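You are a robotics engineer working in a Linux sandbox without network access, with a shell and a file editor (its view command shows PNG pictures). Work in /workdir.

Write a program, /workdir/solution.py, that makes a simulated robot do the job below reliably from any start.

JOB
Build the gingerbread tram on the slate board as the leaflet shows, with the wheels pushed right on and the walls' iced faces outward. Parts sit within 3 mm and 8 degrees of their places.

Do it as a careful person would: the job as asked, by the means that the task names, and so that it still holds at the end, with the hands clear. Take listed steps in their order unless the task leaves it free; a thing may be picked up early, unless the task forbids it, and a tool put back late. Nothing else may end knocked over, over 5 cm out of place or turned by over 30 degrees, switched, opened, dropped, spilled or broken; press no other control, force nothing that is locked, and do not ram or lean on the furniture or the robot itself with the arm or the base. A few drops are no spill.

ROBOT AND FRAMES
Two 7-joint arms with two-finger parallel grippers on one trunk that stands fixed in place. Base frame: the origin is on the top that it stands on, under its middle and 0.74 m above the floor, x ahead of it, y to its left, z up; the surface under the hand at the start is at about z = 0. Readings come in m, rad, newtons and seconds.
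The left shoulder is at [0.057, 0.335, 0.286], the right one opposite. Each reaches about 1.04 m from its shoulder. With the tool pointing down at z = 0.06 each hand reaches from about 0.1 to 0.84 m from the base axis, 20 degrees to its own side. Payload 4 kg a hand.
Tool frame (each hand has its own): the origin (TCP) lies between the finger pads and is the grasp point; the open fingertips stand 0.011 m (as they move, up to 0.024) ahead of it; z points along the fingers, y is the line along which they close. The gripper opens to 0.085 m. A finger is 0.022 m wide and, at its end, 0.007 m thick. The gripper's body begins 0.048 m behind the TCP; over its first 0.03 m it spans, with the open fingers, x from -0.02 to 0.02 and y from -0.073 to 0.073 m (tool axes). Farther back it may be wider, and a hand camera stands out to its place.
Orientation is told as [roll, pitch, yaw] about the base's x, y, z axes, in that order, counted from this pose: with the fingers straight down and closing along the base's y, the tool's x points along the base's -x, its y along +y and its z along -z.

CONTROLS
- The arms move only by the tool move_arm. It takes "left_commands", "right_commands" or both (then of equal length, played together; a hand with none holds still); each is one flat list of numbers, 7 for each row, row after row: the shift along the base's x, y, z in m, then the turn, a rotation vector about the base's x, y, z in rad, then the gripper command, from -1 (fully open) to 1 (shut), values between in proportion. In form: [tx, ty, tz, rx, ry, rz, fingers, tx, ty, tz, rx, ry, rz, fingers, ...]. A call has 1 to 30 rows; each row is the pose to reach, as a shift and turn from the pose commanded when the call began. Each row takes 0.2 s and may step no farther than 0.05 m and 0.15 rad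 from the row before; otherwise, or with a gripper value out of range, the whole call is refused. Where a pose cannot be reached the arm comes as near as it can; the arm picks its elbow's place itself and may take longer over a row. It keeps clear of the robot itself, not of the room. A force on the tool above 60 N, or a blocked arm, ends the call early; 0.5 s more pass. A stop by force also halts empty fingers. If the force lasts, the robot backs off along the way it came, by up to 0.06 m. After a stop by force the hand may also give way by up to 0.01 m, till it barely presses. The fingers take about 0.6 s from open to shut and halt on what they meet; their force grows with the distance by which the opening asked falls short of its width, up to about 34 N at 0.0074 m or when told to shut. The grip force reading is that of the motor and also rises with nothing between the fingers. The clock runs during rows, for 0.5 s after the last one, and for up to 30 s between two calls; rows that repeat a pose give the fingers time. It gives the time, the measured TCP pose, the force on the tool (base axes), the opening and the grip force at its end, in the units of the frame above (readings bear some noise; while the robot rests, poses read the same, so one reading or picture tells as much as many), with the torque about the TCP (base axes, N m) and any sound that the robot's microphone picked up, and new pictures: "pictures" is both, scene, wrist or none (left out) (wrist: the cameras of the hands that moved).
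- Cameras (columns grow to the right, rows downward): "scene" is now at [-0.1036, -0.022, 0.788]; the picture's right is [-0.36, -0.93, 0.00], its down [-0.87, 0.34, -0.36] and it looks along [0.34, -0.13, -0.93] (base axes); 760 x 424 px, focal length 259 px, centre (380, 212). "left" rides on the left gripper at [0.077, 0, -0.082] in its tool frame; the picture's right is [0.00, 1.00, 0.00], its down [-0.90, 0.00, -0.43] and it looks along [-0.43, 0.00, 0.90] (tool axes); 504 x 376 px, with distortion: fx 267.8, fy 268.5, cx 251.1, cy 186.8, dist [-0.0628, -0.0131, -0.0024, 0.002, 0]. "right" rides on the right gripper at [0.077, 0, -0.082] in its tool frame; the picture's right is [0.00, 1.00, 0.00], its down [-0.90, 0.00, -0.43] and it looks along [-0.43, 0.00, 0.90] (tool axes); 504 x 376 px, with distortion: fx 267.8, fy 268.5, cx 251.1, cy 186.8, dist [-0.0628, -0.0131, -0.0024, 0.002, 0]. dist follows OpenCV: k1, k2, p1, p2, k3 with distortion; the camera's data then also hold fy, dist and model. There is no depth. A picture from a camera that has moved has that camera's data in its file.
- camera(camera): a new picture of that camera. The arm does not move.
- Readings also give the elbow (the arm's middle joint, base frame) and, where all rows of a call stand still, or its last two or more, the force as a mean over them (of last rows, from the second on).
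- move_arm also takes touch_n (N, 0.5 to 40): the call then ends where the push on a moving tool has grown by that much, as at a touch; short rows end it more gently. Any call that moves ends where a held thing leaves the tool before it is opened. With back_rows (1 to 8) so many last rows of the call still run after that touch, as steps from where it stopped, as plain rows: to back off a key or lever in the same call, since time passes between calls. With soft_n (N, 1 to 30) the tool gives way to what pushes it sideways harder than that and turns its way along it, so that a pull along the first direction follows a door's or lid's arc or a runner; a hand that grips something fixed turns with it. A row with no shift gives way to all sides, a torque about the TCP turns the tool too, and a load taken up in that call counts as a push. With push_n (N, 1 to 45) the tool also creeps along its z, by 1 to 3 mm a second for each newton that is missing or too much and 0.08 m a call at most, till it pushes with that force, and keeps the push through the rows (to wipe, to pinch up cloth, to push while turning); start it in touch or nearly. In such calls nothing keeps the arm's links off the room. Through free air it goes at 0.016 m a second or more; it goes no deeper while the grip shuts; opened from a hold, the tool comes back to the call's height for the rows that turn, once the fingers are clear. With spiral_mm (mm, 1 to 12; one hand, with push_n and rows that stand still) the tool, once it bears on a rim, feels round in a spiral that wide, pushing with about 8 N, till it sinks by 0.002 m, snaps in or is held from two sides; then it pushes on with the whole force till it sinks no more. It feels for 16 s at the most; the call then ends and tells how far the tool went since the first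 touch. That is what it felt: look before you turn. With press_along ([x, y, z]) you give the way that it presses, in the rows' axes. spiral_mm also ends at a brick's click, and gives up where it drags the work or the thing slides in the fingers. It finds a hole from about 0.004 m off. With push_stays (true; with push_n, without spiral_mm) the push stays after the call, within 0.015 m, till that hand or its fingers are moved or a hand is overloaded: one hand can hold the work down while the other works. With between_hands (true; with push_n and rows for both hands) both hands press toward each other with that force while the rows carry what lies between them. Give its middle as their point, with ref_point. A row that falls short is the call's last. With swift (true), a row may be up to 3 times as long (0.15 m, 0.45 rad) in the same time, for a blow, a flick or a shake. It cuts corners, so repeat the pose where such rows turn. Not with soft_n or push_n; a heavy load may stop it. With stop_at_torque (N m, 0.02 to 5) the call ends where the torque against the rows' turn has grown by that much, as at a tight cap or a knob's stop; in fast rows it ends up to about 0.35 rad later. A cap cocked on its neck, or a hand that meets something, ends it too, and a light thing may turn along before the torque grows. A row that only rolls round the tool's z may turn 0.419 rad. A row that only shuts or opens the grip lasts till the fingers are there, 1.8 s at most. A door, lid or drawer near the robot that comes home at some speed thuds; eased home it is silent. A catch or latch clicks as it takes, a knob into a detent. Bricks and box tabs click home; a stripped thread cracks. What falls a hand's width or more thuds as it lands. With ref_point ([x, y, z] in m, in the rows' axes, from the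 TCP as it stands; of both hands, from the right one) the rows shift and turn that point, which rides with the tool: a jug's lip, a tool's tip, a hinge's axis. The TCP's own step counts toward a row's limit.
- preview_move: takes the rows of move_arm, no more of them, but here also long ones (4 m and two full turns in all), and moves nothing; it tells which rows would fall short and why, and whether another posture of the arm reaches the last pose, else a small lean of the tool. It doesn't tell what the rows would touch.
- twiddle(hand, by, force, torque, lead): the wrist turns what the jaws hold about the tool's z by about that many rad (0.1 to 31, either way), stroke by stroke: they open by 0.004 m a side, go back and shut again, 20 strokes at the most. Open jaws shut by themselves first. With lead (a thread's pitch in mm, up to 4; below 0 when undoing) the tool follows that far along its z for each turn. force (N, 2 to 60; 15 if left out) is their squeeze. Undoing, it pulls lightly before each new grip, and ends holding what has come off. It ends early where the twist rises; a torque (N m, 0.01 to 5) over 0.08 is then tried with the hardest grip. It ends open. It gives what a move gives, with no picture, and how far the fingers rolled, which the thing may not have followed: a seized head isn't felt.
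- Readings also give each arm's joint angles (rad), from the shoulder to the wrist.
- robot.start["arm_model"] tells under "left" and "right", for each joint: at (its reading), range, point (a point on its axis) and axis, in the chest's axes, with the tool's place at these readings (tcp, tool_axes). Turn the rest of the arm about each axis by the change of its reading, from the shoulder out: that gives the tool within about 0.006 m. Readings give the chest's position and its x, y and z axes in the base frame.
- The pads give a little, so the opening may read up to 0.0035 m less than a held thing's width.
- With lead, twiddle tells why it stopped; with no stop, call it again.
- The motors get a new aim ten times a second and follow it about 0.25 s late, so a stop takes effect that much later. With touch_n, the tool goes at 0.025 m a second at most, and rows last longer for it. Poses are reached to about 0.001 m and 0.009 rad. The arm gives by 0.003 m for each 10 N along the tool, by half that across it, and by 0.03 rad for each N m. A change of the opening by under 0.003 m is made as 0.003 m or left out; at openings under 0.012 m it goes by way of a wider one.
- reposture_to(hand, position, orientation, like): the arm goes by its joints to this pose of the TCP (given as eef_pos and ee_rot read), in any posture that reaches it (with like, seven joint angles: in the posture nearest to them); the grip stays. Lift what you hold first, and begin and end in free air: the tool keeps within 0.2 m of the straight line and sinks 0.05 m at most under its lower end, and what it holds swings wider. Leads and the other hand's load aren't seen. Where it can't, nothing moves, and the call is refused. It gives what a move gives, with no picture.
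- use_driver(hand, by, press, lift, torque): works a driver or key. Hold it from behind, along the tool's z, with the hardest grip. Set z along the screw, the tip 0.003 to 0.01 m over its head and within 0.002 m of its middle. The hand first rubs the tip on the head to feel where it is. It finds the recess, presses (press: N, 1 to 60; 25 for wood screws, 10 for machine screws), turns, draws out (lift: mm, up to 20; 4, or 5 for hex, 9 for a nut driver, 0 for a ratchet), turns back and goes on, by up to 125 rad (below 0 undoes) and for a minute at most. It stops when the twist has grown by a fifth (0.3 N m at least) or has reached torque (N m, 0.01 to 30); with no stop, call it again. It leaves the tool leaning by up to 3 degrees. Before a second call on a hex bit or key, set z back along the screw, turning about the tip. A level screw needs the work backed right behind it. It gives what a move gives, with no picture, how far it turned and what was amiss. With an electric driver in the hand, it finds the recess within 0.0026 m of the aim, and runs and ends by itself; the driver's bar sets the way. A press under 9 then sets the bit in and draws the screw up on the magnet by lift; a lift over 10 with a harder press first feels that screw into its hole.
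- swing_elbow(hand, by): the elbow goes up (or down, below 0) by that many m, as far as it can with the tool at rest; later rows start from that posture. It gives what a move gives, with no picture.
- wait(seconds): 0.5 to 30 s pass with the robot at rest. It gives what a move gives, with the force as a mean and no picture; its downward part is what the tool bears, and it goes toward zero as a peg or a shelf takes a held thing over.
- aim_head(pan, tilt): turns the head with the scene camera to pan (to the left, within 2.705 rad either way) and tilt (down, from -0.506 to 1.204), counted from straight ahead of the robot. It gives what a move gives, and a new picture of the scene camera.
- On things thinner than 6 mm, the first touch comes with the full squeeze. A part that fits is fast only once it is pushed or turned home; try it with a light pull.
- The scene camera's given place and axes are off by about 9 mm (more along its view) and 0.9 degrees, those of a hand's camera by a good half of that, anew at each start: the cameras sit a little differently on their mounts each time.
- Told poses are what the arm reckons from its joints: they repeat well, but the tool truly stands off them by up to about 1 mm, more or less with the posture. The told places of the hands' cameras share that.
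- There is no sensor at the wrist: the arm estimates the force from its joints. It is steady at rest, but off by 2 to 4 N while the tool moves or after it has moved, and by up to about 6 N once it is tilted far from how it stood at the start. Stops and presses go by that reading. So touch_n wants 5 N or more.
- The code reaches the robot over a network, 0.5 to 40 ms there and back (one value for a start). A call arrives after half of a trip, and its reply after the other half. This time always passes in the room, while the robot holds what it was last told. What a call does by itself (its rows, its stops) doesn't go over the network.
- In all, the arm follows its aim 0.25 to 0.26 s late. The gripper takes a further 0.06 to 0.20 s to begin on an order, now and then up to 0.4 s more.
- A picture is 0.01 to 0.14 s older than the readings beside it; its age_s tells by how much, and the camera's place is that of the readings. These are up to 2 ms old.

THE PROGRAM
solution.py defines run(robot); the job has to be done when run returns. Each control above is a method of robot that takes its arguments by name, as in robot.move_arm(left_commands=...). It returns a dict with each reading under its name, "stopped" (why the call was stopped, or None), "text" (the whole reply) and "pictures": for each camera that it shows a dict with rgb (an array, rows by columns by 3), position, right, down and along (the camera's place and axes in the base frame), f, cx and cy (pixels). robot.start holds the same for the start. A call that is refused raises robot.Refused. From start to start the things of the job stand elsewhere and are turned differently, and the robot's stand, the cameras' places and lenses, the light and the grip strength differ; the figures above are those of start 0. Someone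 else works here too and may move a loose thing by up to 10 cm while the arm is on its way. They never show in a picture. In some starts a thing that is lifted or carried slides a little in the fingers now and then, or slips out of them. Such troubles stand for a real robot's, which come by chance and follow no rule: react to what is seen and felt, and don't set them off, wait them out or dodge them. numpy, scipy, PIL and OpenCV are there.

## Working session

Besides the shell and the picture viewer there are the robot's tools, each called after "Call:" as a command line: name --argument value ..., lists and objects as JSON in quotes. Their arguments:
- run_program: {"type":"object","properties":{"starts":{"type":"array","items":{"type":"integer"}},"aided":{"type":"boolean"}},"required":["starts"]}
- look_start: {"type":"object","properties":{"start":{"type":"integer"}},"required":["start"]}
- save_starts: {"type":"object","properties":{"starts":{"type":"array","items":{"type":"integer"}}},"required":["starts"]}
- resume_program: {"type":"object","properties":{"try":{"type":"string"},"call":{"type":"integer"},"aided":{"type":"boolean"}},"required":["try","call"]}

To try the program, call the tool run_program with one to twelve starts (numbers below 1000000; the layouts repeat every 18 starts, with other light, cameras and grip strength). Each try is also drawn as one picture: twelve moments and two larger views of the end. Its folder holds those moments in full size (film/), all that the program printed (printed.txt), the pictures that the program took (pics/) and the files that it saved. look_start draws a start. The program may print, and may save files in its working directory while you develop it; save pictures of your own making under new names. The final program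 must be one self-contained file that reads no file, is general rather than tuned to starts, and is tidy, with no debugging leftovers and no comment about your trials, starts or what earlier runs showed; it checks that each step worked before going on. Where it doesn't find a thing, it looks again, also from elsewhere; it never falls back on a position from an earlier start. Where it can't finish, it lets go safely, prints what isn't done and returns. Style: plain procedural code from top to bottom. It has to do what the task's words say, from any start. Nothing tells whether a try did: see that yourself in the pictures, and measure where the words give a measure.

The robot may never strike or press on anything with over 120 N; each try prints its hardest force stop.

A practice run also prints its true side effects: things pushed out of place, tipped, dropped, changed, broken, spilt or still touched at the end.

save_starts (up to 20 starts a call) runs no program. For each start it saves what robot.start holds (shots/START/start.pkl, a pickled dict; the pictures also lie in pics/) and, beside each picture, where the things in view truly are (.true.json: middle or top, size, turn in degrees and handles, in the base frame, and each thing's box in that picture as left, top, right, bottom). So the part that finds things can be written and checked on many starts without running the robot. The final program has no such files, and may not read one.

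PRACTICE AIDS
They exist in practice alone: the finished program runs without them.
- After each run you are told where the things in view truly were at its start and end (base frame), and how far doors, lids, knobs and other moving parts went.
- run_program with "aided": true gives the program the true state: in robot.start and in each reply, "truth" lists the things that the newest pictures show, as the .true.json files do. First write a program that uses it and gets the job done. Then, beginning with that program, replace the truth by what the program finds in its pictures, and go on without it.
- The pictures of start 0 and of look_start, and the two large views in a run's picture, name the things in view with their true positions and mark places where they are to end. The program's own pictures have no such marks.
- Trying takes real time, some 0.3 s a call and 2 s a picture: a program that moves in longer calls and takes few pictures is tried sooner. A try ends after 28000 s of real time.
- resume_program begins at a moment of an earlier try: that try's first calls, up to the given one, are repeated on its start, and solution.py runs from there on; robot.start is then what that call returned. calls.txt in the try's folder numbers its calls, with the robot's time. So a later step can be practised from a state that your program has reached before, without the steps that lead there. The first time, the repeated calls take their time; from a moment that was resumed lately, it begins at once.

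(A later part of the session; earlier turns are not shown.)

```bash
cd /workdir && cat src/e_world.py
```

```text
# ---------------------------------------------------------------- where things are

NOWHERE = frame(9.0)
HALF_TURN = at(yaw=180)
TABLE_SPOTS = [(x, s * y) for x, y in ((0.42, 0.2), (0.15, 0.15), (0.28, 0.48)) for s in BOTH]
SOLID, POSE, CARRIER = {}, {}, {}
for stand, (stand_solid, contents) in STANDING.items():
    SOLID.update({stand: stand_solid, **{name: solid for name, (solid, _) in contents.items()}})
    POSE.update({stand: NOWHERE, **{name: NOWHERE @ own for name, (_, own) in contents.items()}})
    CARRIER.update({name: stand for name in contents})

# How far a fit may stray from its guess: three shifts, then three turns.
ROUGHLY = [15 * MM, 15 * MM, 3 * MM, 0.008, 0.008, 0.15]
ON_TABLE = [3 * MM, 3 * MM, 1.5 * MM, 0.004, 0.004, 0.03]
SLIGHTLY = [0.6 * MM] * 3 + [0.003, 0.003, 0.004]
SHOVED = [4 * MM, 4 * MM, 0.4 * MM, 0.002, 0.002, 0.03]
SEATED = [1 * MM, 1 * MM, 0.5 * MM, 0.02, 0.02, 0.02]
TUMBLED = [10 * MM] * 3 + [0.2] * 3


def lost(name):
    return POSE[name][0, 3] > NOWHERE[0, 3] / 2


def load_of(carrier):
    return [name for name in CARRIER if CARRIER[name] == carrier]


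def group(name):
    """The thing that stands on the table with this one in it, followed by all that it carries."""
    root = CARRIER.get(name, name)
    return [root] + load_of(root)


def as_rigid(names):
    return [(SOLID[name], inv(POSE[names[0]]) @ POSE[name]) for name in names]


def all_but(names):
    return [(SOLID[name], POSE[name]) for name in POSE if name not in names and CARRIER.get(name) not in HANDS]


def put(names, pose):
    """Notes that the first of these things is at this pose, and the others with it."""
    change = pose @ inv(POSE[names[0]])
    POSE.update({name: change @ POSE[name] for name in names})


def clearance(pose, opening, bodies, load=()):
    """The least gap between the hand and its load, taken as a heap of balls, and the bodies, the robot or the table."""
    gap, tip = opening / 2 / MM, fingertip_lead(opening) / MM
    balls = [(x, s * (gap + r), tip - back, r) for s in BOTH for back, r in ((4, 4), (12, 6), (22, 7), (32, 7))
             for x in (r - 11, 0, 11 - r)]
    balls += [(x, s * (gap + y), tip - 0.5, 0.5) for s in BOTH for x in (-10.5, 10.5) for y in (0.5, 6.5)]
    balls += [(0, s * y, z, r) for s in BOTH for y, z, r in ((gap + 16, tip - 48, 16), (52, -66, 22), (18, -68, 20))]
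    balls += [(0, 0, -115, 48), (0, 0, -175, 48), (80, 0, -88, 25), (55, 0, -100, 22)]
    balls = np.array(balls + [(*corner / MM, 5) for name in load for corner in corners([(SOLID[name], POSE[name])])]) * MM
    centres = place(pose, balls[:, :3])
    gaps = list(centres[:, 2] - balls[:, 3])
    for solid, body_pose in [*bodies, (ROBOT_POSTS, np.eye(4))]:
        own = place(inv(body_pose), centres)
        near = norm(own - own.clip(solid['low'], solid['high'])) < balls[:, 3] + 0.01
        for p, (centre, radius) in itertools.product(solid['prisms'], zip(own[near], balls[near, 3])):
            u, v, w = centre[p['axes']]
            beside = min(cv2.pointPolygonTest(p['start'].astype(np.float32), (u, v), True), 0)
            gaps.append(np.hypot(beside, w - np.clip(w, p['low'][2], p['high'][2])) - radius)
    return min(gaps)


def awkwardness(hand, pose):
    """How hard it is for the hand to come down to this pose (over 1: no use)."""
    return max(posture(hand, p)[1] for p in (pose, raised(pose, TRAVEL_HEIGHT)))


def free_pose(hand, pose):
    """Whether the hand can take this pose, with room around it and its load."""
    return clearance(pose, FULLY_OPEN, all_but([]), load_of(hand)) > 0.003 and awkwardness(hand, pose) < 1


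def lookouts(hand, pose, distance, asides):
    """Those of the poses behind and beside this one that the hand can take."""
    poses = [behind(pose, distance, aside) for aside in asides]
    return [p for p in poses if free_pose(hand, p)] or [behind(pose, distance)]


def look(hand):
    """A picture from the hand's camera, in which the fingers and what they hold are known to be in the way."""
    call('camera', camera=hand)
    view = make_view(NOW['pictures'][hand], MOUNT[hand])
    view['hand'], view['tool'] = hand, tool(hand)
    view['hidden'] = [(SOLID[name], tool(h) @ POSE[name]) for h in HANDS for name in load_of(h)]
    view['hidden'] += [(gripper(NOW[h + '_grip_width']), tool(h)) for h in HANDS] + [(WRIST, tool(other(hand)))]
    return view


def looking_at(point, yaw, height, lean):
    """The upright tool pose whose camera is at this height and sees the point at this angle from straight down."""
    return frame(*point[:2], 0, yaw) @ frame(0.077 - height * np.tan(lean), 0, height - 0.082) @ DOWN


def look_down_at(point, height=0.38):
    """A picture of a point on the table from above, with the hand that gets there most easily."""
    options = []
    for hand, turn in itertools.product(HANDS, np.radians(range(0, 360, 45))):
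        yaw = wrap(yaw_of(POSE['board']) + turn)
        goal = looking_at(point, yaw, height, 0.3)
        cost = awkwardness(hand, goal) + 0.1 * abs(yaw) + 0.5 * abs(np.sin(turn)) - SIDE[hand] * point[1] + len(load_of(hand))
        options.append((cost + 9 * (clearance(goal, FULLY_OPEN, all_but([]), load_of(hand)) < 0.01), hand, goal))
    for _, hand, goal in sorted(options, key=lambda option: option[0])[:3]:
        try:
            travel(hand, goal)
        except Refusal:
            continue
        if not load_of(hand):
            set_fingers(hand, FULLY_OPEN)
        return look(hand)
    raise Trouble('no hand gets there')


def fit(views, names, spread, reaches=(4, 2, 2), guess=None):
    """Fits the pose of these things as one. The spread counts along level axes."""
    guess = POSE[names[0]] if guess is None else guess
    level = frame(*guess[:3, 3], yaw_of(guess))
    found = refine(views, moved(as_rigid(names), inv(level) @ guess), level, spread, all_but(names), reaches)
    return dict(found, pose=found['pose'] @ inv(level) @ guess)


def merit(found):
    return found['count'] * found['share']


def shows(views, names, pose):
    """Whether the colours in the pictures bear out that these things are at this pose."""
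    share = favour(views, moved(as_rigid(names), pose), [], all_but(names))
    NOTE('  shows', names[0], share)
    return share > 0.6


def convincing(views, names, found):
    """Whether nearly all of the fit's edges are there, or most of them and the colours too."""
    if found['share'] > 0.85 and found['count'] >= 60:
        return True
    return found['share'] > 0.5 and found['count'] >= 10 and shows(views, names, found['pose'])


def spot(view, names, last, radius):
    """Finds things that were at the last pose, and may have been shifted and turned since. Gives their fit, or None."""
    best = fit([view], names, ROUGHLY, (8, 4, 2, 2), last)
    if best['share'] < 0.7 or best['count'] < 15:
        attitude = frame(*-last[:2, 3]) @ last
        rest = dict(view, hidden=view['hidden'] + all_but(names))
        for _, pose in search(rest, moved(as_rigid(names), attitude), last[:2, 3], radius, np.radians(range(-90, 90, 10)))[:4]:
            best = max(best, fit([view], names, ROUGHLY, (10, 6, 3, 2), pose @ attitude), key=merit)
    NOTE('  spot', names[0], as_six(inv(last) @ best['pose']) / MM, best['share'], best['count'])
    return best if convincing([view], names, best) else None


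def set_right(view, board_as_seen):
    """The view with its camera moved so that it shows the board where the board is known to be."""
    change = POSE['board'] @ inv(board_as_seen)
    return dict(view, camera=change @ view['camera'], hidden=moved(view['hidden'], change))


def look_from_head():
    """A picture of the whole table, set right by the board once that is known."""
    for hand in HANDS:
        park(hand)
    call('aim_head', pan=0.0, tilt=1.08)
    view = make_view(NOW['pictures']['scene'], np.eye(4))
    found = None if lost('board') else spot(view, group('board'), POSE['board'], 0.04)
    return set_right(view, found['pose']) if found else view


def new_views(points, seen):
    """A new picture of each of these points that a hand can get to."""
    for point in points:
        try:
            seen.append(look_down_at(point))
        except Trouble as trouble:
            print(f'No picture from there: {trouble}')
            continue
        yield seen[-1]


def close_views(points, seen):
    """The two nearest pictures by the hands that show these points; then a new one."""
    clear = [view for view in seen if 'tool' in view and within(view, project(view, points)).all()
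             and np.isinf(cast(view['hidden'], view['camera'][:3, 3], points - view['camera'][:3, 3])[0]).all()]
    yield from sorted(clear, key=lambda view: norm(view['camera'][:3, 3] - points.mean(0)))[:2]
    yield from new_views([points.mean(0)], seen)


def overviews(seen):
    """Pictures of the table to search in: the head's, then the hands'. The head's is kept first among the seen ones."""
    if not seen:
        seen.append(look_from_head())
    yield seen[0]
    yield from new_views(TABLE_SPOTS, seen)


def find(name, seen):
    """Searches the whole table for a thing that stands on it, and makes sure of it with a hand's camera."""
    names = group(name)
    put(names, NOWHERE)
    two_faced = 'wall' in name or name == 'board' and len(names) > 1
    yaws = np.radians(range(-30, 31, 6) if name == 'leaflet' else range(0, 360 if two_faced else 180, 12))
    for overview in overviews(seen):
        for score, guess in search_table(dict(overview, hidden=overview['hidden'] + all_but(names)), as_rigid(names), yaws):
            NOTE('guess', name, float(score), guess[:2, 3] / MM)
            for view in [overview] if name == 'leaflet' else close_views(corners(moved(as_rigid(names), guess)), seen):
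                fits = [spot(view, names, guess @ turn, 0.05) for turn in (np.eye(4), HALF_TURN)[:1 + two_faced]]
                best = max(filter(None, fits), key=merit, default=None)
                if best and best['share'] > 0.65:
                    put(names, best['pose'])
                    return
    raise Trouble(f'the {name} is nowhere to be seen')


def look_around(point, height):
    """Pictures of a point from above and from the corners around it, compared with all that is known to be there."""
    views = [look_down_at(point, height)]
    hand = views[0]['hand']
    middle = AIM[hand]
    for ahead, aside in ((0.2, 0.4), (-0.3, 0.4), (-0.3, -0.4), (0.2, -0.4)):
        corner = middle @ frame(ahead * height, aside * height)
        if all(free_pose(hand, shifted(corner, k * (AIM[hand] - corner)[:3, 3])) for k in (0, 0.33, 0.67)):
            if move(hand, corner):
                raise Trouble(NOW['stopped'])
            views.append(look(hand))
    SHOW('around', views)
    return [with_gains(view, all_but([])) for view in views]


def fit_fallen(views, name, point):
    """Fits the part, in whatever attitude, around this point. Gives the fit that accounts best for the pictures, or None."""
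    def judged(guess):
        found = fit(views, [name], TUMBLED, (5, 3, 2, 2), guess)
        return dict(found, gain=gain(views, surface, found['pose'][None, :3, :3], found['pose'][None, :3, 3])[0] * found['share'] ** 0.5)

    solid, surface = SOLID[name], skin(SOLID[name])
    middle = frame(*(solid['low'] + solid['high']) / 2)
    fits = [judged(guess) for guess in tumble(views, solid, point)[:10]]
    best = max(fits, key=lambda found: found['gain'])
    fits += [judged(best['pose'] @ middle @ turn @ inv(middle)) for turn in (HALF_TURN, at(pitch=180), at(roll=180))]
    best = max(fits, key=lambda found: found['gain'])
    NOTE('fallen', name, (round(best['share'], 2), best['count']), place(best['pose'] @ middle, [0, 0, 0]) / MM, 'up', best['pose'][2, :3], [(round(f['share'], 2), int(f['gain'] * 1e5)) for f in fits])
    return best if best['count'] >= 30 and convincing(views, [name], best) else None


def find_fallen(name, near):
    """Searches for a part that may lie anywhere and anyhow, beginning near this point."""
    for centre in [near, *TABLE_SPOTS]:
        try:
            for point in strays(look_around(centre, 0.38), SOLID[name], centre, 0.25):
                views = look_around(point, point[2] + 0.25)
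                SHOW(name + ' close', views)
                for closer in strays(views, SOLID[name], point, 0.12)[:1]:
                    found = fit_fallen(views, name, closer)
                    if found:
                        POSE[name] = found['pose']
                        SHOW(name + ' fallen', views)
                        return
        except Trouble as trouble:
            print(f'No picture from there: {trouble}')
    raise Trouble(f'the {name} is nowhere to be seen')


def calibrate(hand):
    """Learns how the hand's camera sits on its mount from pictures of the board, taken from several sides."""
    views, edges = [], []
    for yaw, height, lean, aside in ((-1.5, 0.36, 0.25, 0), (-0.1, 0.26, 0.4, 0.1), (1.3, 0.26, 0.25, 0), (-2.9, 0.26, 0.4, -0.1)):
        centred = looking_at(POSE['board'][:3, 3], SIDE[hand] * yaw, height, lean)
        travel(hand, lookouts(hand, centred, 0, (SIDE[hand] * aside, -SIDE[hand] * aside))[0])
        view = look(hand)
        found = spot(view, ['board'], POSE['board'], 0.12)
        if found is None:
            raise Trouble('the board is not where it was seen')
        found = fit([view], ['board'], [5 * MM] * 3 + [0.03] * 3, guess=found['pose'])
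        views.append(view)
        edges.append(match_edges(view, BOARD, found['pose'], view['hidden'], 2))
        POSE['board'] = frame(*found['pose'][:2, 3], 0, yaw_of(found['pose']))

    def errors(x):
        return np.concatenate([misfit(view, found, POSE['board'] @ nudge(x[6:]), view['told'] @ nudge(x[:6]))
                               for view, found in zip(views, edges)])

    x, spread = np.zeros(12), np.array([6 * MM] * 3 + [0.012] * 3 + [20 * MM, 20 * MM, 0.02 * MM, 0.001, 0.001, 0.1])
    for tolerance in (20, 1.5):
        x, _ = solve(errors, np.concatenate([found['weight'] for found in edges]), x, spread, tolerance)
    NOTE('calibrate', hand, x / MM, np.median(np.abs(errors(x))), len(errors(x)))
    if np.mean(np.abs(errors(x)) < 1.5) < 0.85:
        raise Trouble('the pictures of the board disagree')
    MOUNT[hand] = nudge(x[:6])
    POSE['board'] = POSE['board'] @ nudge(x[6:])
    return [dict(view, camera=view['told'] @ MOUNT[hand]) for view in views]


def survey():
    """Sets both hands' cameras right and finds the things on the table."""
    seen, waiting = [], list(HANDS)
    for _ in range(6):
        try:
            if lost('board'):
                find('board', [])
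            while waiting:
                seen += calibrate(waiting[0])
                waiting.pop(0)
            seen.insert(0, look_from_head())
            break
        except Trouble as trouble:
            print(f'Looking again: {trouble}')
            POSE['board'] = NOWHERE
    else:
        raise Trouble('the cameras could not be set right')
    for name in list(STANDING)[1:]:
        try:
            find(name, seen)
        except Trouble as trouble:
            print(f'Left for later: {trouble}')
    SHOW('survey', seen)
```

```bash
cd /workdir && sed -n 1,300p src/f_build.py
```

```text
# ---------------------------------------------------------------- choosing a grip

# 'in': how far from home the part first touches the tram and where it has caught (mm), and the push that it needs (N).
# 'ends': how far its openings lie from its middle (mm).
# 'holds', best first: the point between the pads, the axis along which they close, the part's width there, and how far
# the fingertips may go beyond the point (mm).
KINDS = {
    'wheel': {'in': (15, 7, 11), 'ends': 0, 'holds': [((0, 0, 0), 'x', 28, 7), ((0, 0, 8), 'y', 11, 10)]},
    'floor': {'in': (13, 7.5, 14), 'ends': 32,
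              'holds': [*[((x, 0, 5), 'y', 54, 8) for x in (0, 45, -45)], ((0, 20, 5), 'z', 10, 6)]},
    'end wall': {'in': (14, 6, 12), 'ends': 0,
                 'holds': [((0, 0, 44), 'x', 74, 7), ((0, 0, 56), 'y', 6, 9), ((0, 0, 0), 'y', 6, 9),
                           *[((s * 26, 0, 30), 'z', 60, 7) for s in BOTH]]},
    'side wall': {'in': (60, 22, 12), 'ends': 70,
                  'holds': [*[((x, 0, z), 'y', 6, 14) for z in (53, 7) for x in (0, 40, -40)],
                            *[((s * 45, 0, 30), 'z', 60, 7) for s in BOTH]]},
    'roof': {'in': (16, 8, 12), 'ends': 70,
             'holds': [((0, 0, 13), 'y', 30, 6), *[((s * 45, 0, 3), 'y', 56, 8) for s in BOTH], ((0, 22, 3), 'z', 6, 6)]},
    'sign': {'in': (10, 2, 11), 'ends': 0,
             'holds': [((0, 0, 9), 'x', 34, 8), ((0, 0, 9), 'y', 15, 8), ((0, 0, 9), 'z', 18, 8)]},
    'pantograph': {'in': (13, 5, 11), 'ends': 0,
                   'holds': [((0, 0, 24), 'y', 6, 10), ((0, 0, 19), 'x', 50, 7), ((0, 0, 12.5), 'z', 51, 7),
                             ((0, 0, -6), 'x', 16, 4), ((0, 0, -5), 'y', 6, 12)]}}
CLOSING = {'x': at(yaw=90), 'y': at(), 'z': at(roll=90)}
OPEN_AIR = frame(1, 0, 1)
ATTEMPTS = 12

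# Guesses at a slide in the fingers (mm down, degrees of swing), and shifts (mm) for a part that has missed its opening.
SLIDES = [(0, 0), (4, 0), (2, 7), (2, -7), (9, 0), (2, 15), (2, -15), (8, 10), (8, -10), (-5, 0), (2, 25), (2, -25)]
PECKS = [(0, 0), (0, 0), (1.2, 0), (-1.2, 0), (0, 1.1), (0, -1.1), (2.3, 0), (-2.3, 0)]

# The leaflet's steps: the part, its place on the board, and the parts that take it.
STEPS = [*[(f'wheel {k + 1}', at(x, y, 31.4, 0 if y > 0 else 180), ['board'])
           for k, (x, y) in enumerate(rectangle(64, 39.4))],
         ('floor', at(0, 0, 46), ['board']),
         ('end wall 1', at(70, 0, 56, -90), ['floor']), ('end wall 2', at(-70, 0, 56, 90), ['floor']),
         ('side wall 1', at(0, 23, 56), ['end wall 1', 'end wall 2']),
         ('side wall 2', at(0, -23, 56, 180), ['end wall 1', 'end wall 2']),
         ('roof', at(0, 0, 116), ['end wall 1', 'end wall 2', 'side wall 1', 'side wall 2']),
         ('sign 1', at(70, 0, 122, -90), ['roof', 'end wall 1']), ('sign 2', at(-70, 0, 122, 90), ['roof', 'end wall 2']),
         ('pantograph', at(0, 0, 136), ['roof'])]
PLACE = {'board': np.eye(4), **{name: pose for name, pose, _ in STEPS}}
SUPPORTS = {name: supports for name, _, supports in STEPS}


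def kind(name):
    return name.rstrip(' 1234')


def alike_turns(name):
    """The turns that leave the part as it looks."""
    if kind(name) == 'wheel':
        return [at(yaw=yaw, pitch=spin) for yaw in (0, 180) for spin in range(0, 360, 45)]
    return [np.eye(4)] if 'wall' in name else [np.eye(4), HALF_TURN]


def grips(name, hand):
    """Every way for the hand to hold the part. It is cheaper with the camera on the side of the outer face."""
    for (rank, (centre, axis, width, depth)), (k, turn), lean, aside, flip in itertools.product(
            enumerate(KINDS[kind(name)]['holds']), enumerate(alike_turns(name)), range(0, 360, 15), (0, 8.3, -8.3), (0, 180)):
        hold = at(*centre) @ CLOSING[axis] @ at(pitch=lean) @ at(aside, yaw=flip) @ DOWN
        hold = behind(hold, fingertip_lead(width * MM) - depth * MM)
        for play in (16, 9):
            yield {'key': (hand, rank, k, lean, aside, flip), 'hand': hand, 'turn': turn, 'hold': hold, 'width': width * MM,
                   'depth': depth * MM, 'opening': min((width + play) * MM, FULLY_OPEN),
                   'cost': 0.6 * (rank > 0) + 0.1 * abs(aside) + 0.3 * (play < 16) + 0.8 * max(-hold[1, 0], 0)}


def cleared(name, grip, stations, obstacles=()):
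    """The grip made just shallow enough to touch nothing but the part at each of these poses of it, and its cost then."""
    def gaps(back, openings, own):
        return (clearance(behind(pose @ grip['hold'], back), opening, [*bodies, (SOLID[name], pose @ own)])
                for opening in openings for pose in stations)

    def fits(back):
        return all(gap > 0.7 * MM for gap in gaps(back, (grip['opening'], grip['width'] + 2 * MM), np.eye(4)))

    back, bodies = grip['depth'], [*all_but([name]), *obstacles]
    if not fits(back):
        return dict(grip, cost=np.inf)
    for step in (8 * MM, 4 * MM, 2 * MM, 1 * MM, 0.5 * MM):
        if back - step > -0.1 * MM and fits(back - step):
            back -= step
    hold = behind(grip['hold'], back)
    cost = grip['cost'] + 0.6 * (back / grip['depth']) ** 2 + 100 * max(0.004 - min(gaps(back + 0.004, [grip['opening']], NOWHERE)), 0)
    cost += 2 * sum(awkwardness(grip['hand'], pose @ hold) for pose in stations if pose[2, 3] < OPEN_AIR[2, 3] / 2)
    return dict(grip, hold=hold, cost=cost)


def by_cost(options, judge, limit):
    """The options from the cheapest up. The judge adds the cost that takes long to work out, once an option may be next."""
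    queue = sorted((option['cost'], k, False, option) for k, option in enumerate(options))
    while queue and queue[0][0] < limit:
        _, k, judged, option = heapq.heappop(queue)
        if judged:
            yield option
        else:
            option = judge(option)
            heapq.heappush(queue, (option['cost'], k, True, option))


def choose_second_grip(name, first, held):
    """The other hand's best grip, fit for its place, on a part that is held at this pose in the first grip."""
    end = POSE['board'] @ PLACE[name]
    giving_hand = [(solid, OPEN_AIR) for solid in (gripper(first['width']), gripper(first['opening']), WRIST)]
    options = [dict(grip, cost=grip['cost'] + 3 * tilt(end @ grip['hold']), final=True)
               for grip in grips(name, other(first['hand'])) if tilt(end @ grip['hold']) < 0.6]
    return next(by_cost(options, lambda grip: cleared(name, grip, [OPEN_AIR @ held @ grip['turn'], end], giving_hand), 4), None)


def choose_grip(name, tried):
    """The best hand and hold for the part as it lies: one that also reaches its place, or else one to pass it on from."""
    options, end = [], POSE['board'] @ PLACE[name]
    for grip in itertools.chain(*(grips(name, hand) for hand in HANDS)):
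        start = POSE[name] @ grip['turn']
        leans = tilt(start @ grip['hold']), tilt(end @ grip['hold'])
        cost = grip['cost'] + 1.5 * leans[0] + 0.5 * abs(start[1, 3] - SIDE[grip['hand']] * 0.3) + 0.4 * tried.count(grip['key'])
        if leans[0] < 0.9:
            options.append(dict(grip, cost=cost + 2.5, final=False))
        if leans[0] < 0.9 and leans[1] < 0.6:
            options.append(dict(grip, cost=cost + 1.5 * leans[1], final=True))
    for grip in by_cost(options, lambda grip: cleared(name, grip, [POSE[name] @ grip['turn'], end][:1 + grip['final']]), 9):
        if grip['final'] or choose_second_grip(name, grip, inv(grip['turn'] @ grip['hold'])):
            NOTE('grip', name, grip['key'], grip['cost'], grip['final'], grip['hold'][:3, 3] / MM)
            return grip
    return None


# ---------------------------------------------------------------- taking a part

def outer_lookout(hand, pose, name):
    """Behind the pose and to its side, if possible on the side of the part's outer face."""
    aside = 0.06 * np.sign(pose[:3, 1] @ POSE[name][:3, 1] + 0.5)
    return lookouts(hand, pose, 0.08, (aside, -aside))[0]


def lose(name):
    CARRIER.pop(name, None)
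    POSE[name] = NOWHERE


def close_on(name, grip, pose):
    """Brings the open fingers round the part, which is at this pose, and closes them gently."""
    hand, goal = grip['hand'], pose @ grip['hold']
    move(hand, goal, step=0.005, touch_n=10)
    if norm((tool(hand) - goal)[:3, 3]) > 3 * MM:
        raise Trouble(f'the fingers have met something on their way to the {name}')
    width = set_fingers(hand, max(grip['width'] - 5 * MM, grip['width'] / 2))
    NOTE('width', width / MM, NOW[hand + '_finger_force'], NOW[hand + '_ft_force'])
    if not holding(hand) or width > grip['width'] + 2 * MM:
        raise Trouble(f'the fingers have missed the {name}')
    POSE[name], CARRIER[name] = inv(tool(hand)) @ pose, hand


def pick(name, grip):
    hand, hold, names = grip['hand'], grip['turn'] @ grip['hold'], group(name)
    planned = POSE[name] @ hold
    OPENING[hand] = grip['opening']
    travel(hand, outer_lookout(hand, planned, name), planned)
    views = [look(hand)]
    found = spot(views[0], names, POSE[names[0]], 0.13)
    if found is None:
        SHOW(name + ' unseen', views)
        put(names, NOWHERE)
        raise Trouble(f'the {names[0]} is not where it was seen')
    put(names, found['pose'])
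    change = way_between(planned, POSE[name] @ hold)
    if norm(change[:3]) > 10 * MM or norm(change[3:]) > 0.15:
        raise Trouble(f'the {names[0]} has been moved')
    turned = POSE[name] @ HALF_TURN
    if 'wall' in name and favour(views, [(SOLID[name], turned)], [(SOLID[name], POSE[name])], all_but([name])) > 0.5:
        POSE[name] = turned
        raise Trouble(f'the {name} has its iced face the other way')

    hover = fingertip_lead(grip['opening']) + 8 * MM - corners([(SOLID[name], inv(hold))])[:, 2].min()
    go(hand, behind(POSE[name] @ hold, max(hover, 0.07)), behind(POSE[name] @ hold, hover))
    views.append(look(hand))
    if fit(views[1:], names, ON_TABLE)['share'] < 0.4:
        SHOW(name + ' gone', views)
        raise Trouble(f'the {names[0]} has been moved')
    put(names, fit(views, names, ON_TABLE)['pose'])
    found = fit(views, [name], SEATED)
    NOTE('part', name, as_six(inv(POSE[name]) @ found['pose']) / MM, found['share'], found['count'], 'z', POSE[names[0]][2, 3] / MM)
    if found['share'] < 0.5:
        SHOW(name + ' unclear', views)
        lose(name)
        raise Trouble(f'the {name} is not as expected')
    POSE[name] = found['pose']
    SHOW(name + ' pick', views)

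    grip['from'] = POSE[name] @ grip['turn']
    go(hand, behind(POSE[name] @ hold, hover))
    close_on(name, grip, grip['from'])
    go(hand, above(AIM[hand], 0.025), step=0.004)


def release(hand):
    """Opens the fingers a little and draws them back from whatever they held."""
    for name in load_of(hand):
        POSE[name] = tool(hand) @ POSE[name] if holding(hand) else NOWHERE
        del CARRIER[name]
    set_fingers(hand, max(NOW[hand + '_grip_width'] + 9 * MM, 15 * MM))
    move(hand, behind(AIM[hand], 0.05), step=0.015)


def choose_meeting(name, giver, grip):
    """Poses high over the table in which the giver can hold the part out and the other hand can take this grip."""
    def judge(option):
        poses = (giver, option['give']), (grip['hand'], option['take'])
        if min(clearance(pose, FULLY_OPEN, all_but([]), load_of(hand)) for hand, pose in poses) < 0.01:
            return dict(option, cost=np.inf)
        return dict(option, cost=option['cost'] + sum(posture(hand, behind(pose, back))[1] for hand, pose in poses for back in (0, 0.12)))

    options = []
    for heading, lean, spin in itertools.product((60, 90, 120), (55, 80), range(0, 360, 45)):
        give = frame(0.38, 0, 0.29) @ at(yaw=SIDE[giver] * heading) @ at(pitch=lean) @ at(yaw=spin) @ DOWN
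        take = give @ POSE[name] @ grip['turn'] @ grip['hold']
        options.append({'give': give, 'take': take, 'cost': tilt(take)})
    return next(by_cost(options, judge, 6), None)


def hand_over(name, old):
    """Passes the part to the other hand, in a grip that suits its place. Gives that grip."""
    giver, taker = old['hand'], other(old['hand'])
    go(giver, raised(AIM[giver], TRAVEL_HEIGHT))
    follow(name, giver, [look(giver)])
    grip = choose_second_grip(name, old, POSE[name])
    meeting = grip and choose_meeting(name, giver, grip)
    if not meeting:
        raise Trouble(f'the other hand has no way to take the {name}')
    give, take = meeting['give'], meeting['take']
    NOTE('second grip', grip['key'], grip['cost'], meeting['cost'])

    OPENING[taker] = grip['opening']
    swing(giver, behind(give, 0.12))
    swing(taker, behind(take, 0.12))
    go(giver, give)
    go(taker, behind(take, 0.05))
    SHOW(name + ' meet', [look(taker), look(giver)])
    try:
        close_on(name, grip, tool(giver) @ POSE[name] @ grip['turn'])
    except Trouble:
        release(taker)
        raise
    set_fingers(giver, old['opening'])
    move(giver, behind(give, 0.12), step=0.015)
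    bottom = corners([(SOLID[name], old['from'])])[:, 2].min()
    grip['from'] = frame(*old['from'][:2, 3], bottom - SOLID[name]['low'][2], yaw_of(POSE['board'] @ PLACE[name]))
    return grip


def thin(hand):
    """Whether the hand holds a flat part by its faces, so that its own camera sees only the edge."""
    return NOW[hand + '_grip_width'] < 9 * MM


def look_across(hand):
    """A picture of the hand's load over the tram, taken from the side by the other hand, if it can get there."""
    watcher, centre = other(hand), tool(hand)
    if norm((tool(watcher) - centre)[:3, 3]) > 0.3:
        options = []
        for yaw in -SIDE[watcher] * np.radians(range(40, 141, 20)):
            pose = raised(frame(*centre[:3, 3], yaw) @ frame(-0.16, 0, 0.12, pitch=-0.35) @ DOWN, TRAVEL_HEIGHT)
            if clearance(pose, FULLY_OPEN, all_but([])) > 0.01:
                options.append((posture(watcher, pose)[1] + 2 * abs(pose[:3, 1] @ centre[:3, 1]) ** 2, pose))
        for _, pose in sorted(options, key=lambda option: option[0])[:3]:
            OPENING[watcher] = FULLY_OPEN
            try:
                swing(watcher, pose)
                break
            except Trouble as trouble:
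                print(f'No picture from there: {trouble}')
        else:
            return []
    view = look(watcher)
    found = fit([view], group('board'), ON_TABLE, (6, 3, 2, 2))
    NOTE('across', as_six(inv(POSE['board']) @ found['pose']) / MM, found['share'], found['count'])
    return [set_right(view, found['pose'])] if found['share'] > 0.5 else []


def follow(name, hand, views):
    """Fits the part's pose in the fingers, where it may have slid or swung. False if it can't be made out."""
    if not holding(hand):
        raise Trouble(f'the {name} has slipped out of the fingers')
    pads, part = views[0]['tool'], [(SOLID[name], POSE[name])]
    bare = [dict(view, hidden=[body for body in view['hidden'] if body[0] is not SOLID[name]]) for view in views]
    steady = refine(bare, part, pads, [0.6 * MM, 1.2 * MM, 0.6 * MM, 0.004, 0.01, 0.004], all_but([]), (4, 2, 2))
    best, least = steady, 1.15 * merit(steady)
    for depth, pitch in SLIDES[:0 if thin(hand) and len(views) == 1 else None]:
        if best['share'] > (0.9 if (depth, pitch) in SLIDES[:4] else 0.65):
            break
        slid = refine(bare, part, pads @ at(z=depth, pitch=pitch), [2.5 * MM, 0.7 * MM, 3 * MM, 0.004, 0.08, 0.004], all_but([]), (9, 4, 2, 2))
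        if merit(slid) > max(least, merit(best)) and slid['share'] > 0.5:
            best = slid
    NOTE('held' if best is steady else 'SLID', name, as_six(inv(pads) @ best['pose']) / MM, best['share'], best['count'], steady['share'], len(views))
    POSE[name] = inv(pads) @ best['pose'] @ POSE[name]
    return best['share'] > 0.45 or thin(hand) and len(views) == 1
```

```bash
cd /workdir && sed -n 300,560p src/f_build.py; cat dev/hooks.py dev/x7.py dev/rep.sh tmp/q2.py
```

```text
def drag_clear(name):
    """Presses on a fallen part with the shut fingers and draws it away from whatever hems it in."""
    def judge(option):
        poses = [option['pose'], shifted(option['pose'], way / 2), shifted(option['pose'], way), behind(option['pose'], 0.03)]
        if min(clearance(pose, 0, others) for pose in poses) < 1.5 * MM or clearance(poses[0], 0, part) < -3 * MM:
            return dict(option, cost=np.inf)
        return dict(option, cost=option['cost'] + 2 * awkwardness(option['hand'], option['pose']))

    others, part = all_but([name]), [(SOLID[name], POSE[name])]
    points, _, areas = skin(SOLID[name])
    points, facing_up = place(POSE[name], points), areas @ POSE[name][2, :3] / norm(areas) > 0.3
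    middle = points.mean(0)
    walls = np.vstack([place(pose, solid['edges'][:, 0]) for solid, pose in others])
    away = middle - walls[walls[:, 2] > points[:, 2].min() + 4 * MM]
    heading = np.arctan2(*np.sum(away[:, 1::-1] / norm(away)[:, None] ** 4, 0))
    way = 0.035 * frame(yaw=heading)[:3, 0]
    options = [{'hand': hand, 'pose': frame(*point, heading) @ at(pitch=lean) @ at(yaw=spin) @ behind(DOWN, fingertip_lead(0)),
                'cost': lean / 40 + 30 * norm((point - middle)[:2]) - 30 * (point - middle)[2] + 0.5 * abs(point[1] - SIDE[hand] * 0.3)}
               for hand, point, lean, spin in itertools.product(HANDS, points[facing_up], (0, 20, 40), range(0, 360, 90))]
    best = next(by_cost(options, judge, 6), None)
    if best is None:
        raise Trouble(f'there is no way to get at the {name}')
    hand, pose = best['hand'], best['pose']
    NOTE('drag', name, hand, best['cost'], (place(pose, [0, 0, 0.024]) - middle) / MM, way / MM, tilt(pose))
    travel(hand, behind(pose, 0.1), pose, shifted(pose, way))
    set_fingers(hand, 0)
    go(hand, behind(pose, 0.012))
    move(hand, behind(pose, -4 * MM), step=0.001, touch_n=6)
    move(hand, shifted(AIM[hand], way), step=0.003, touch_n=15)
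    move(hand, behind(AIM[hand], 0.05), step=0.01)


# ---------------------------------------------------------------- setting a part in

def way_out(name):
    """The direction in which the part would come off the tram."""
    return POSE['board'][:3, :3] @ PLACE[name][:3, 1 if kind(name) == 'wheel' else 2]


def look_at_place(name, hand, clear):
    """Carries the part over the tram and takes pictures from both sides of its place."""
    tram = group('board')
    for _ in range(3):
        if lost('board'):
            find('board', [])
        board = POSE['board']
        home = board @ PLACE[name] @ inv(POSE[name])
        poses = lookouts(hand, shifted(home, way_out(name) * clear), 0.05, (0.085, -0.085))
        travel(hand, *poses, home)
        views = [look(hand)]
        follow(name, hand, views)
        found = spot(views[0], tram, board, 0.13)
        put(tram, found['pose'] if found else NOWHERE)
        if norm(corners([(BOARD, board)]) - corners([(BOARD, POSE['board'])])).max() < 15 * MM:
            for pose in poses[1:]:
                go(hand, pose)
                views.append(look(hand))
            put(tram, fit(views, tram, ON_TABLE)['pose'])
            return [set_right(view, fit([view], tram, SLIGHTLY, (2, 2))['pose']) for view in views]
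        SHOW(name + ' no board', views)
    raise Trouble('the board does not stay in sight')


def judge_place(name, views):
    """Where the part belongs, judged by the parts that take it."""
    supports = SUPPORTS[name]
    near = fit(views, supports, [0.5 * MM] * 3 + [0.004, 0.004, 0.008], (2, 2))
    NOTE('place', POSE['board'][:3, 3] / MM, as_six(inv(POSE[supports[0]]) @ near['pose']) / MM, near['share'], near['count'])
    return near['pose'] @ inv(PLACE[supports[0]]) @ PLACE[name]


def look_closely(name, hand, earlier):
    """Measures the tram and the part in the fingers anew. Gives the part's place, or None if either is unclear."""
    view, before = look(hand), POSE['board']
    found = fit([view], group('board'), SHOVED, (12, 6, 3, 2))
    if found['share'] < 0.5:
        SHOW(name + ' lost tram', [view])
        return None
    put(group('board'), found['pose'])
    earlier[:] = [set_right(old, before) for old in earlier]
    views = [view] + (look_across(hand) if thin(hand) or KINDS[kind(name)]['ends'] else [])
    clear = follow(name, hand, views)
    SHOW(name + ' place', views)
    return judge_place(name, earlier + [view]) if clear else None


def line_up(hand, goal, tip, out):
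    """The arm stops anywhere within its dead band, so it comes in anew till the part's tip is right over its place."""
    for k in range(5):
        off = place(goal, tip) - place(tool(hand), tip)
        if k and norm(np.cross(off, out)) < (0.22 + 0.05 * k) * MM:
            break
        aim = shifted(goal, place(goal, tip) - goal[:3, 3] - tool(hand)[:3, :3] @ tip) if k else goal
        go(hand, shifted(aim, (2 * out + 1.5 * np.array([np.cos(2.4 * k), np.sin(2.4 * k), 0]) + UP) * MM), aim)


def at_distance(hand, home, out, distance):
    """The commanded pose, moved along the way out till it is so far from home."""
    return shifted(AIM[hand], out * (distance - (AIM[hand] - home)[:3, 3] @ out))


def push(hand, home, out, distance, force):
    """Pushes gently along the way in till the part is so far from home, or bears. Gives the distance that is left."""
    move(hand, at_distance(hand, home, out, distance), step=0.001, touch_n=force)
    NOTE('pushed', POSE['board'][:3, :3].T @ (tool(hand) - home)[:3, 3] / MM, NOW[hand + '_ft_force'])
    return (tool(hand) - home)[:3, 3] @ out


def has_caught(name, pose, goal):
    """Whether the part, at this pose, has entered at both its ends and stands straight."""
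    ends = np.outer(BOTH, [KINDS[kind(name)]['ends'] * MM, 0, 0])
    off, out = place(pose, ends) - place(goal, ends), way_out(name)
    NOTE('caught', name, off @ out / MM, norm(np.cross(off, out)) / MM, norm(way_between(goal, pose)[3:]))
    return (max(off @ out) < (KINDS[kind(name)]['in'][1] + 3.7) * MM and norm(np.cross(off, out)).max() < 4 * MM
            and norm(way_between(goal, pose)[3:]) < 0.12)


def insert(name, hand):
    """Starts the part into its opening, makes sure by sight that it has caught, and pushes it home."""
    touch, catch, force = np.multiply(KINDS[kind(name)]['in'], (MM, MM, 1))
    earlier = look_at_place(name, hand, touch + 5 * MM)
    entry = above(shifted(judge_place(name, earlier) @ inv(POSE[name]), way_out(name) * (touch + 4 * MM)), 4 * MM)
    go(hand, above(entry, 0.03), entry)
    for along, across in PECKS:
        goal = look_closely(name, hand, earlier)
        if goal is None:
            raise Trouble(f'the {name} and its place are not both to be seen')
        home, out = goal @ inv(POSE[name]), way_out(name)
        home = shifted(home, (along * np.cross(out, home[:3, 1]) + across * home[:3, 1]) * MM)
        tip = place(POSE[name], [0, 0, 0 if kind(name) == 'wheel' else SOLID[name]['low'][2]])
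        line_up(hand, shifted(home, out * (touch + 3 * MM)), tip, out)
        push(hand, home, out, catch, 9)
        goal = look_closely(name, hand, earlier)
        if goal is not None and has_caught(name, tool(hand) @ POSE[name], goal):
            if push(hand, goal @ inv(POSE[name]), out, -2.5 * MM, force) < 4 * MM:
                return
        go(hand, at_distance(hand, home, out, touch + 6 * MM), step=0.004)
    raise Trouble(f'the {name} does not go in')


def check(name, hand):
    """Makes sure by sight that the part sits in its place."""
    park(other(hand))
    tram, views = group('board'), []
    POSE[name], CARRIER[name] = POSE['board'] @ PLACE[name], 'board'
    for pose in lookouts(hand, AIM[hand], 0.03, (0.07, -0.07)):
        go(hand, pose)
        views.append(look(hand))
    put([*tram, name], fit(views, tram, ON_TABLE)['pose'])
    views = [set_right(view, fit([view], tram, SLIGHTLY, (2, 2))['pose']) for view in views]
    goal = judge_place(name, views)
    spread = [0.7 * MM, 3 * MM, 0.7 * MM] if kind(name) == 'wheel' else [0.7 * MM, 0.7 * MM, 3 * MM]
    found = fit(views, [name], spread + [0.03] * 3, (8, 4, 2), goal)
    off = as_six(inv(goal) @ found['pose'])
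    there = found['share'] > 0.3 and shows(views, [name], found['pose'])
    NOTE('CHECK', name, off / MM, found['share'], found['count'], there)
    SHOW(name + ' check', views)
    if not there or np.abs(off[:3]).max() > 3 * MM or norm(off[3:]) > 0.08:
        POSE[name] = found['pose'] if there else NOWHERE
        del CARRIER[name]
        raise Trouble(f'the {name} does not sit in its place')


# ---------------------------------------------------------------- the job

def put_back(name, grip):
    """Sets the part down where it was taken."""
    hand, goal = grip['hand'], grip['from'] @ inv(POSE[name])
    travel(hand, above(goal, 0.03))
    move(hand, above(goal, -2 * MM), step=0.002, touch_n=8)
    release(hand)


def locate(name, near):
    """Finds the part again: with its holder, or on its own."""
    if name in CARRIER:
        find(CARRIER[name], [])
        return
    find_fallen(name, near)
    if kind(name) == 'wheel':
        POSE[name] = POSE[name] @ frame(pitch=np.arctan2(POSE[name][2, 0], POSE[name][2, 2]))


def build(name):
    """Sets one part in, and begins again from whatever state a mishap leaves."""
    grip, tried, misses, near = None, [], 0, POSE['board'][:3, 3]
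    for _ in range(ATTEMPTS):
        try:
            if grip and not (load_of(grip['hand']) and holding(grip['hand'])):
                release(grip['hand'])
            elif grip and tried.count(grip['key']) % 2 == 0:
                put_back(name, grip)
            if CARRIER.get(name) not in HANDS:
                grip, misses = None, misses + 1
                if lost(name):
                    locate(name, near)
                near = POSE[name][:3, 3]
                grip = choose_grip(name, tried)
                if not grip:
                    drag_clear(name)
                    raise Trouble(f'the {name} was hemmed in')
                pick(name, grip)
                misses = 0
            if not grip['final']:
                grip = hand_over(name, grip)
            insert(name, grip['hand'])
            release(grip['hand'])
            check(name, grip['hand'])
            return
        except Trouble as trouble:
            print(f'Trying the {name} again: {trouble}')
            NOTE('TROUBLE', name, trouble)
            if grip:
                SHOW(name + ' trouble', [look(grip['hand'])])
                tried.append(grip['key'])
                near = tool(grip['hand'])[:3, 3]
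            if misses and misses % 3 == 0 and CARRIER.get(name) not in HANDS:
                lose(name)
            elif not grip:
                put(group(name), NOWHERE)
    if CARRIER.get(name) in HANDS:
        put_back(name, grip)
    raise Trouble(f'the {name} could not be set in')


def finish():
    """Takes the hands out of the way and tells what is left to do."""
    for hand in HANDS:
        try:
            if load_of(hand):
                move(hand, above(AIM[hand], -AIM[hand][2, 3]), step=0.015, touch_n=8)
                release(hand)
            park(hand)
        except Trouble as trouble:
            print(f'The {hand} hand stays where it is: {trouble}')
    missing = [name for name, _, _ in STEPS if CARRIER.get(name) != 'board']
    print('Not done: ' + ', '.join(missing) if missing else 'The tram is built.')


def run(robot):
    NOW.update(robot.start, robot=robot)
    AIM.update({hand: tool(hand) for hand in HANDS})
    try:
        survey()
        for name, _, _ in STEPS:
            build(name)
    except Trouble as trouble:
        print(f'Stopping: {trouble}')
    finish()


# ---- dev hooks
import time, pickle
np.set_printoptions(precision=2, suppress=True, linewidth=200)
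_T0 = time.time(); _N = [0]
def NOTE(*a):
    print('[%d %.0f/%.0f]' % (_N[0], NOW.get('clock', 0), time.time() - _T0), *[('%.3f' % x if isinstance(x, float) else x) for x in a], flush=True, file=open('log.txt', 'a'))
_call = call
def call(control, **k):
    _N[0] += 1
    return _call(control, **k)
_mv = make_view
def make_view(picture, mount):
    v = _mv(picture, mount); v['raw'] = picture['rgb']; v['n'] = _N[0]
    h = min(HANDS, key=lambda h: norm(tool(h)[:3, 3] - v['told'][:3, 3])); v['hand'] = h; v['width'] = NOW[h + '_grip_width']; v['tools'] = {k: (tool(k), NOW[k + '_grip_width']) for k in HANDS}
    return v
def overlay(v, bodies, sc=2):
    im = cv2.resize(v['raw'][:, :, ::-1].copy(), None, fx=sc, fy=sc, interpolation=cv2.INTER_CUBIC)
    eye = v['camera'][:3, 3]
    for solid, pose in bodies:
        pts = place(pose, solid['edges'][::2, 0]); px = project(v, pts); ok = within(v, px)
        if not ok.any(): continue
        pts, px = pts[ok], px[ok]
        d = cast([*bodies, *[b for b in v['hidden'] if b[0]['prisms'][0]['paint'] == PAINTS.index('finger')]], eye, pts - eye)[0]
        for x, y in ((px + 0.5) * sc - 0.5)[(1 - d) * norm(pts - eye) < 0.0006]: im[int(round(y)):int(round(y)) + 1 + (sc > 3), int(round(x)):int(round(x)) + 1 + (sc > 3)] = (255, 255, 0)
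    return im[::-1, ::-1]
def SHOW(label, views):
    ims = [cv2.resize(overlay(v, all_but([]) + [(SOLID[n], tool(CARRIER[n]) @ POSE[n]) for n in POSE if CARRIER.get(n) in HANDS]), (1008, 752)) for v in views]
    cv2.imwrite('s%03d_%s.jpg' % (_N[0], label.replace(' ', '_')), np.hstack(ims), [cv2.IMWRITE_JPEG_QUALITY, 92])
    names = {id(s): n for n, s in SOLID.items()}
    pickle.dump({'views': [{k: x for k, x in v.items() if k not in ('rgb', 'shares', 'hidden', 'fingers')} for v in views], 'POSE': dict(POSE), 'CARRIER': dict(CARRIER), 'MOUNT': dict(MOUNT), 'OPENING': dict(OPENING),
                 'NOW': {k: x for k, x in NOW.items() if k not in ('robot', 'pictures')}}, open('s%03d_%s.pkl' % (_N[0], label.replace(' ', '_')), 'wb'))
def restore(robot, f):
    d = pickle.load(open('/workdir/runs/' + f, 'rb'))
    NOW.update(d['NOW']); NOW.update(robot.start, robot=robot); POSE.update(d['POSE']); CARRIER.update(d['CARRIER']); MOUNT.update(d['MOUNT'])
    for h in HANDS: OPENING[h] = 0 if load_of(h) else NOW[h + '_grip_width']
    OPENING.update(d.get('OPENING', {})); AIM.update({h: tool(h) for h in HANDS})
    return d

# ---- drop harness: opens the fingers at a random point of some carries
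ATTEMPTS = 5
CHANCE = {'wheel': 0.2, 'floor': 0.4, 'end wall': 0.3, 'side wall': 0.3, 'roof': 0.5, 'sign': 0.4, 'pantograph': 0.7}
_H = {'plan': {}, 'truth': {}}
_call7 = call
def call(control, **k):
    hand = k.get('hand') or ('left' if 'left_commands' in k else 'right')
    load = load_of(hand) if control in ('move_arm', 'reposture_to') else []
    if load and _H['plan'].get(load[0]):
        _H['plan'][load[0]] -= 1
        if _H['plan'][load[0]] == 0:
            u = _H['rng'].uniform(0.15, 1)
            if control == 'move_arm':
                rows = np.reshape(k[hand + '_commands'], (-1, 7)); rows = rows[:max(1, int(round(u * len(rows))))]
                _call7(control, **{hand + '_commands': rows.ravel().tolist()})
            else:
                p = np.array(k['position']) * u + tool(hand)[:3, 3] * (1 - u)
                try: _call7(control, **dict(k, position=p.tolist()))
                except Refusal: pass
            for w in (min(NOW[hand + '_grip_width'] + 7 * MM, .085), OPENING[hand]):
                _call7('move_arm', **{hand + '_commands': [0, 0, 0, 0, 0, 0, float(1 - 2 * w / FULLY_OPEN)] * 3})
            NOTE('DROP', load[0], control, tool(hand)[:3, 3] / MM, 'board', place(inv(POSE['board']), tool(hand)[:3, 3]) / MM)
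            AIM[hand] = tool(hand); NOW['stopped'] = 'the held thing left the tool (harness)'
            return NOW['stopped']
    return _call7(control, **k)
_run7 = run
def run(robot):
    _H['rng'] = rng = np.random.default_rng(int(robot.start['pictures']['scene']['rgb'].sum()))
    for name, _, _ in STEPS:
        n = int(rng.choice([1, 2, 2, 3, 3, 3, 4, 4, 5, 5, 6, 6]))
        if rng.random() < CHANCE[kind(name)]: _H['plan'][name] = n
    _run7(robot)
#!/bin/bash
# dev/rep.sh NNN : short report of a batch
for d in /workdir/runs/$1_start${2:-*}; do echo "== $(basename $d) $(tail -1 $d/printed.txt | cut -c1-100)"; grep -E "TROUBLE|DROP|fallen|detour|second grip|drag" $d/log.txt | sed -E 's/ +/ /g; s/ [0-9]+\/[0-9]+\]/]/; s/(\[\([^)]*\), \([^)]*\), \([^)]*\), \([^)]*\)), [^]]*\]/\1]/' | sed -E "s/ \[\(.*//" | cut -c1-170 | head -${3:-30}; done
exec(open('/workdir/dev/off.py').read())
ims=[]
for a in sys.argv[1:]:
    pat,name,*r=a.split(':'); name=name.replace('_',' '); vs=load(pat); lose(name); t=time.time()
    vs=[with_gains(v,all_but([])) for v in vs]; t1=time.time()
    v=vs[0]; c=v['camera'][:3,3]+v['camera'][:3,:3]@[0,-0.146,1]*0.25 if not r else np.array(eval(r[0]))*MM
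    pts=strays(vs,SOLID[name],c,0.12); t2=time.time()
    f=fit_fallen(vs,name,pts[0]) if pts else None; print(pat,len(vs),bool(f),'%.1f %.1f %.1f'%(t1-t,t2-t1,time.time()-t2))
    if not pts: continue
    Q=f['pose'] if f else frame(*pts[0])
    for v in sorted(vs,key=lambda v:-(fit([v],[name],SLIGHTLY,(2,),Q)['count']))[:2]:
        px=np.array([503,375])-project(v,corners([(SOLID[name],Q)])); c=px.mean(0); h=int(max(np.ptp(px,axis=0).max()*0.7,25)); sc=max(2,int(round(120/h)))
        x0,y0=int(np.clip(c[0]-h,0,max(0,504-2*h))),int(np.clip(c[1]-h,0,max(0,376-2*h)))
        ims.append(cv2.resize(np.ascontiguousarray(zoom(v,all_but([name])+[(SOLID[name],Q)],(x0,y0,x0+2*h,y0+2*h),sc)),(240,240),interpolation=cv2.INTER_AREA))
mont(ims,cols=6)
```

```bash
cd /workdir && cat dev/off.py; ls runs/03[45]_start*/*close.pkl
```

```text
import glob,sys
exec(open('/workdir/solution.py').read())
def NOTE(*a): print(*[('%.3f' % x if isinstance(x, float) else x) for x in a])
def SHOW(*a): pass
def load(pat):
    d=pickle.load(open(sorted(glob.glob('/workdir/runs/'+pat+'*.pkl'))[0],'rb'))
    for D,k in((POSE,'POSE'),(CARRIER,'CARRIER'),(MOUNT,'MOUNT'),(NOW,'NOW'),(OPENING,'OPENING')): D.clear(); D.update(d.get(k,{}))
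    for v in d['views']:
        v['rgb']=white_balanced(v['raw']); v['hidden']=[]
        if 'tool' in v:
            fix=v['camera']@inv(v['told']@MOUNT[v['hand']])
            T=v['tools']
            v['hidden']=[(SOLID[n],fix@T[h][0]@POSE[n]) for h in HANDS for n in load_of(h)]+[(gripper(T[h][1]),fix@T[h][0]) for h in HANDS]+[(WRIST,fix@T[other(v['hand'])][0])]
    return d['views']
def zoom(v,bodies,box,sc=5):
    """turned picture, box in turned 1x px"""
    im=overlay(v,bodies,sc); x0,y0,x1,y1=[t*sc for t in box]; return im[y0:y1,x0:x1]
def mont(ims,out='/workdir/tmp/a.png',cols=1):
    H=max(i.shape[0] for i in ims);W=max(i.shape[1] for i in ims)
    ims=[cv2.copyMakeBorder(np.ascontiguousarray(i),0,H-i.shape[0],0,W-i.shape[1],0) for i in ims]
    while len(ims)%cols: ims.append(np.zeros_like(ims[0]))
    cv2.imwrite(out,np.vstack([np.hstack(ims[i:i+cols]) for i in range(0,len(ims),cols)]))
runs/034_start10/s142_wheel_1_close.pkl
runs/034_start10/s284_wheel_4_close.pkl
runs/034_start10/s318_wheel_4_close.pkl
runs/034_start10/s354_wheel_4_close.pkl
runs/034_start10/s390_wheel_4_close.pkl
runs/034_start13/s222_wheel_4_close.pkl
runs/034_start13/s375_end_wall_2_close.pkl
runs/034_start17/s147_wheel_2_close.pkl
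runs/034_start17/s193_wheel_2_close.pkl
runs/034_start17/s239_wheel_2_close.pkl
runs/035_start1/s171_wheel_3_close.pkl
runs/035_start1/s199_wheel_3_close.pkl
runs/035_start1/s226_wheel_3_close.pkl
runs/035_start1/s252_wheel_3_close.pkl
runs/035_start10/s154_wheel_1_close.pkl
runs/035_start10/s299_wheel_4_close.pkl
runs/035_start10/s483_side_wall_1_close.pkl
runs/035_start10/s509_side_wall_1_close.pkl
runs/035_start10/s535_side_wall_1_close.pkl
runs/035_start10/s561_side_wall_1_close.pkl
runs/035_start13/s226_wheel_4_close.pkl
runs/035_start13/s422_end_wall_2_close.pkl
runs/035_start13/s508_side_wall_1_close.pkl
runs/035_start13/s659_sign_1_close.pkl
runs/035_start13/s780_pantograph_close.pkl
runs/035_start13/s808_pantograph_close.pkl
runs/035_start13/s836_pantograph_close.pkl
runs/035_start13/s866_pantograph_close.pkl
runs/035_start17/s132_wheel_2_close.pkl
runs/035_start17/s273_floor_close.pkl
runs/035_start17/s358_end_wall_1_close.pkl
runs/035_start17/s471_side_wall_1_close.pkl
```

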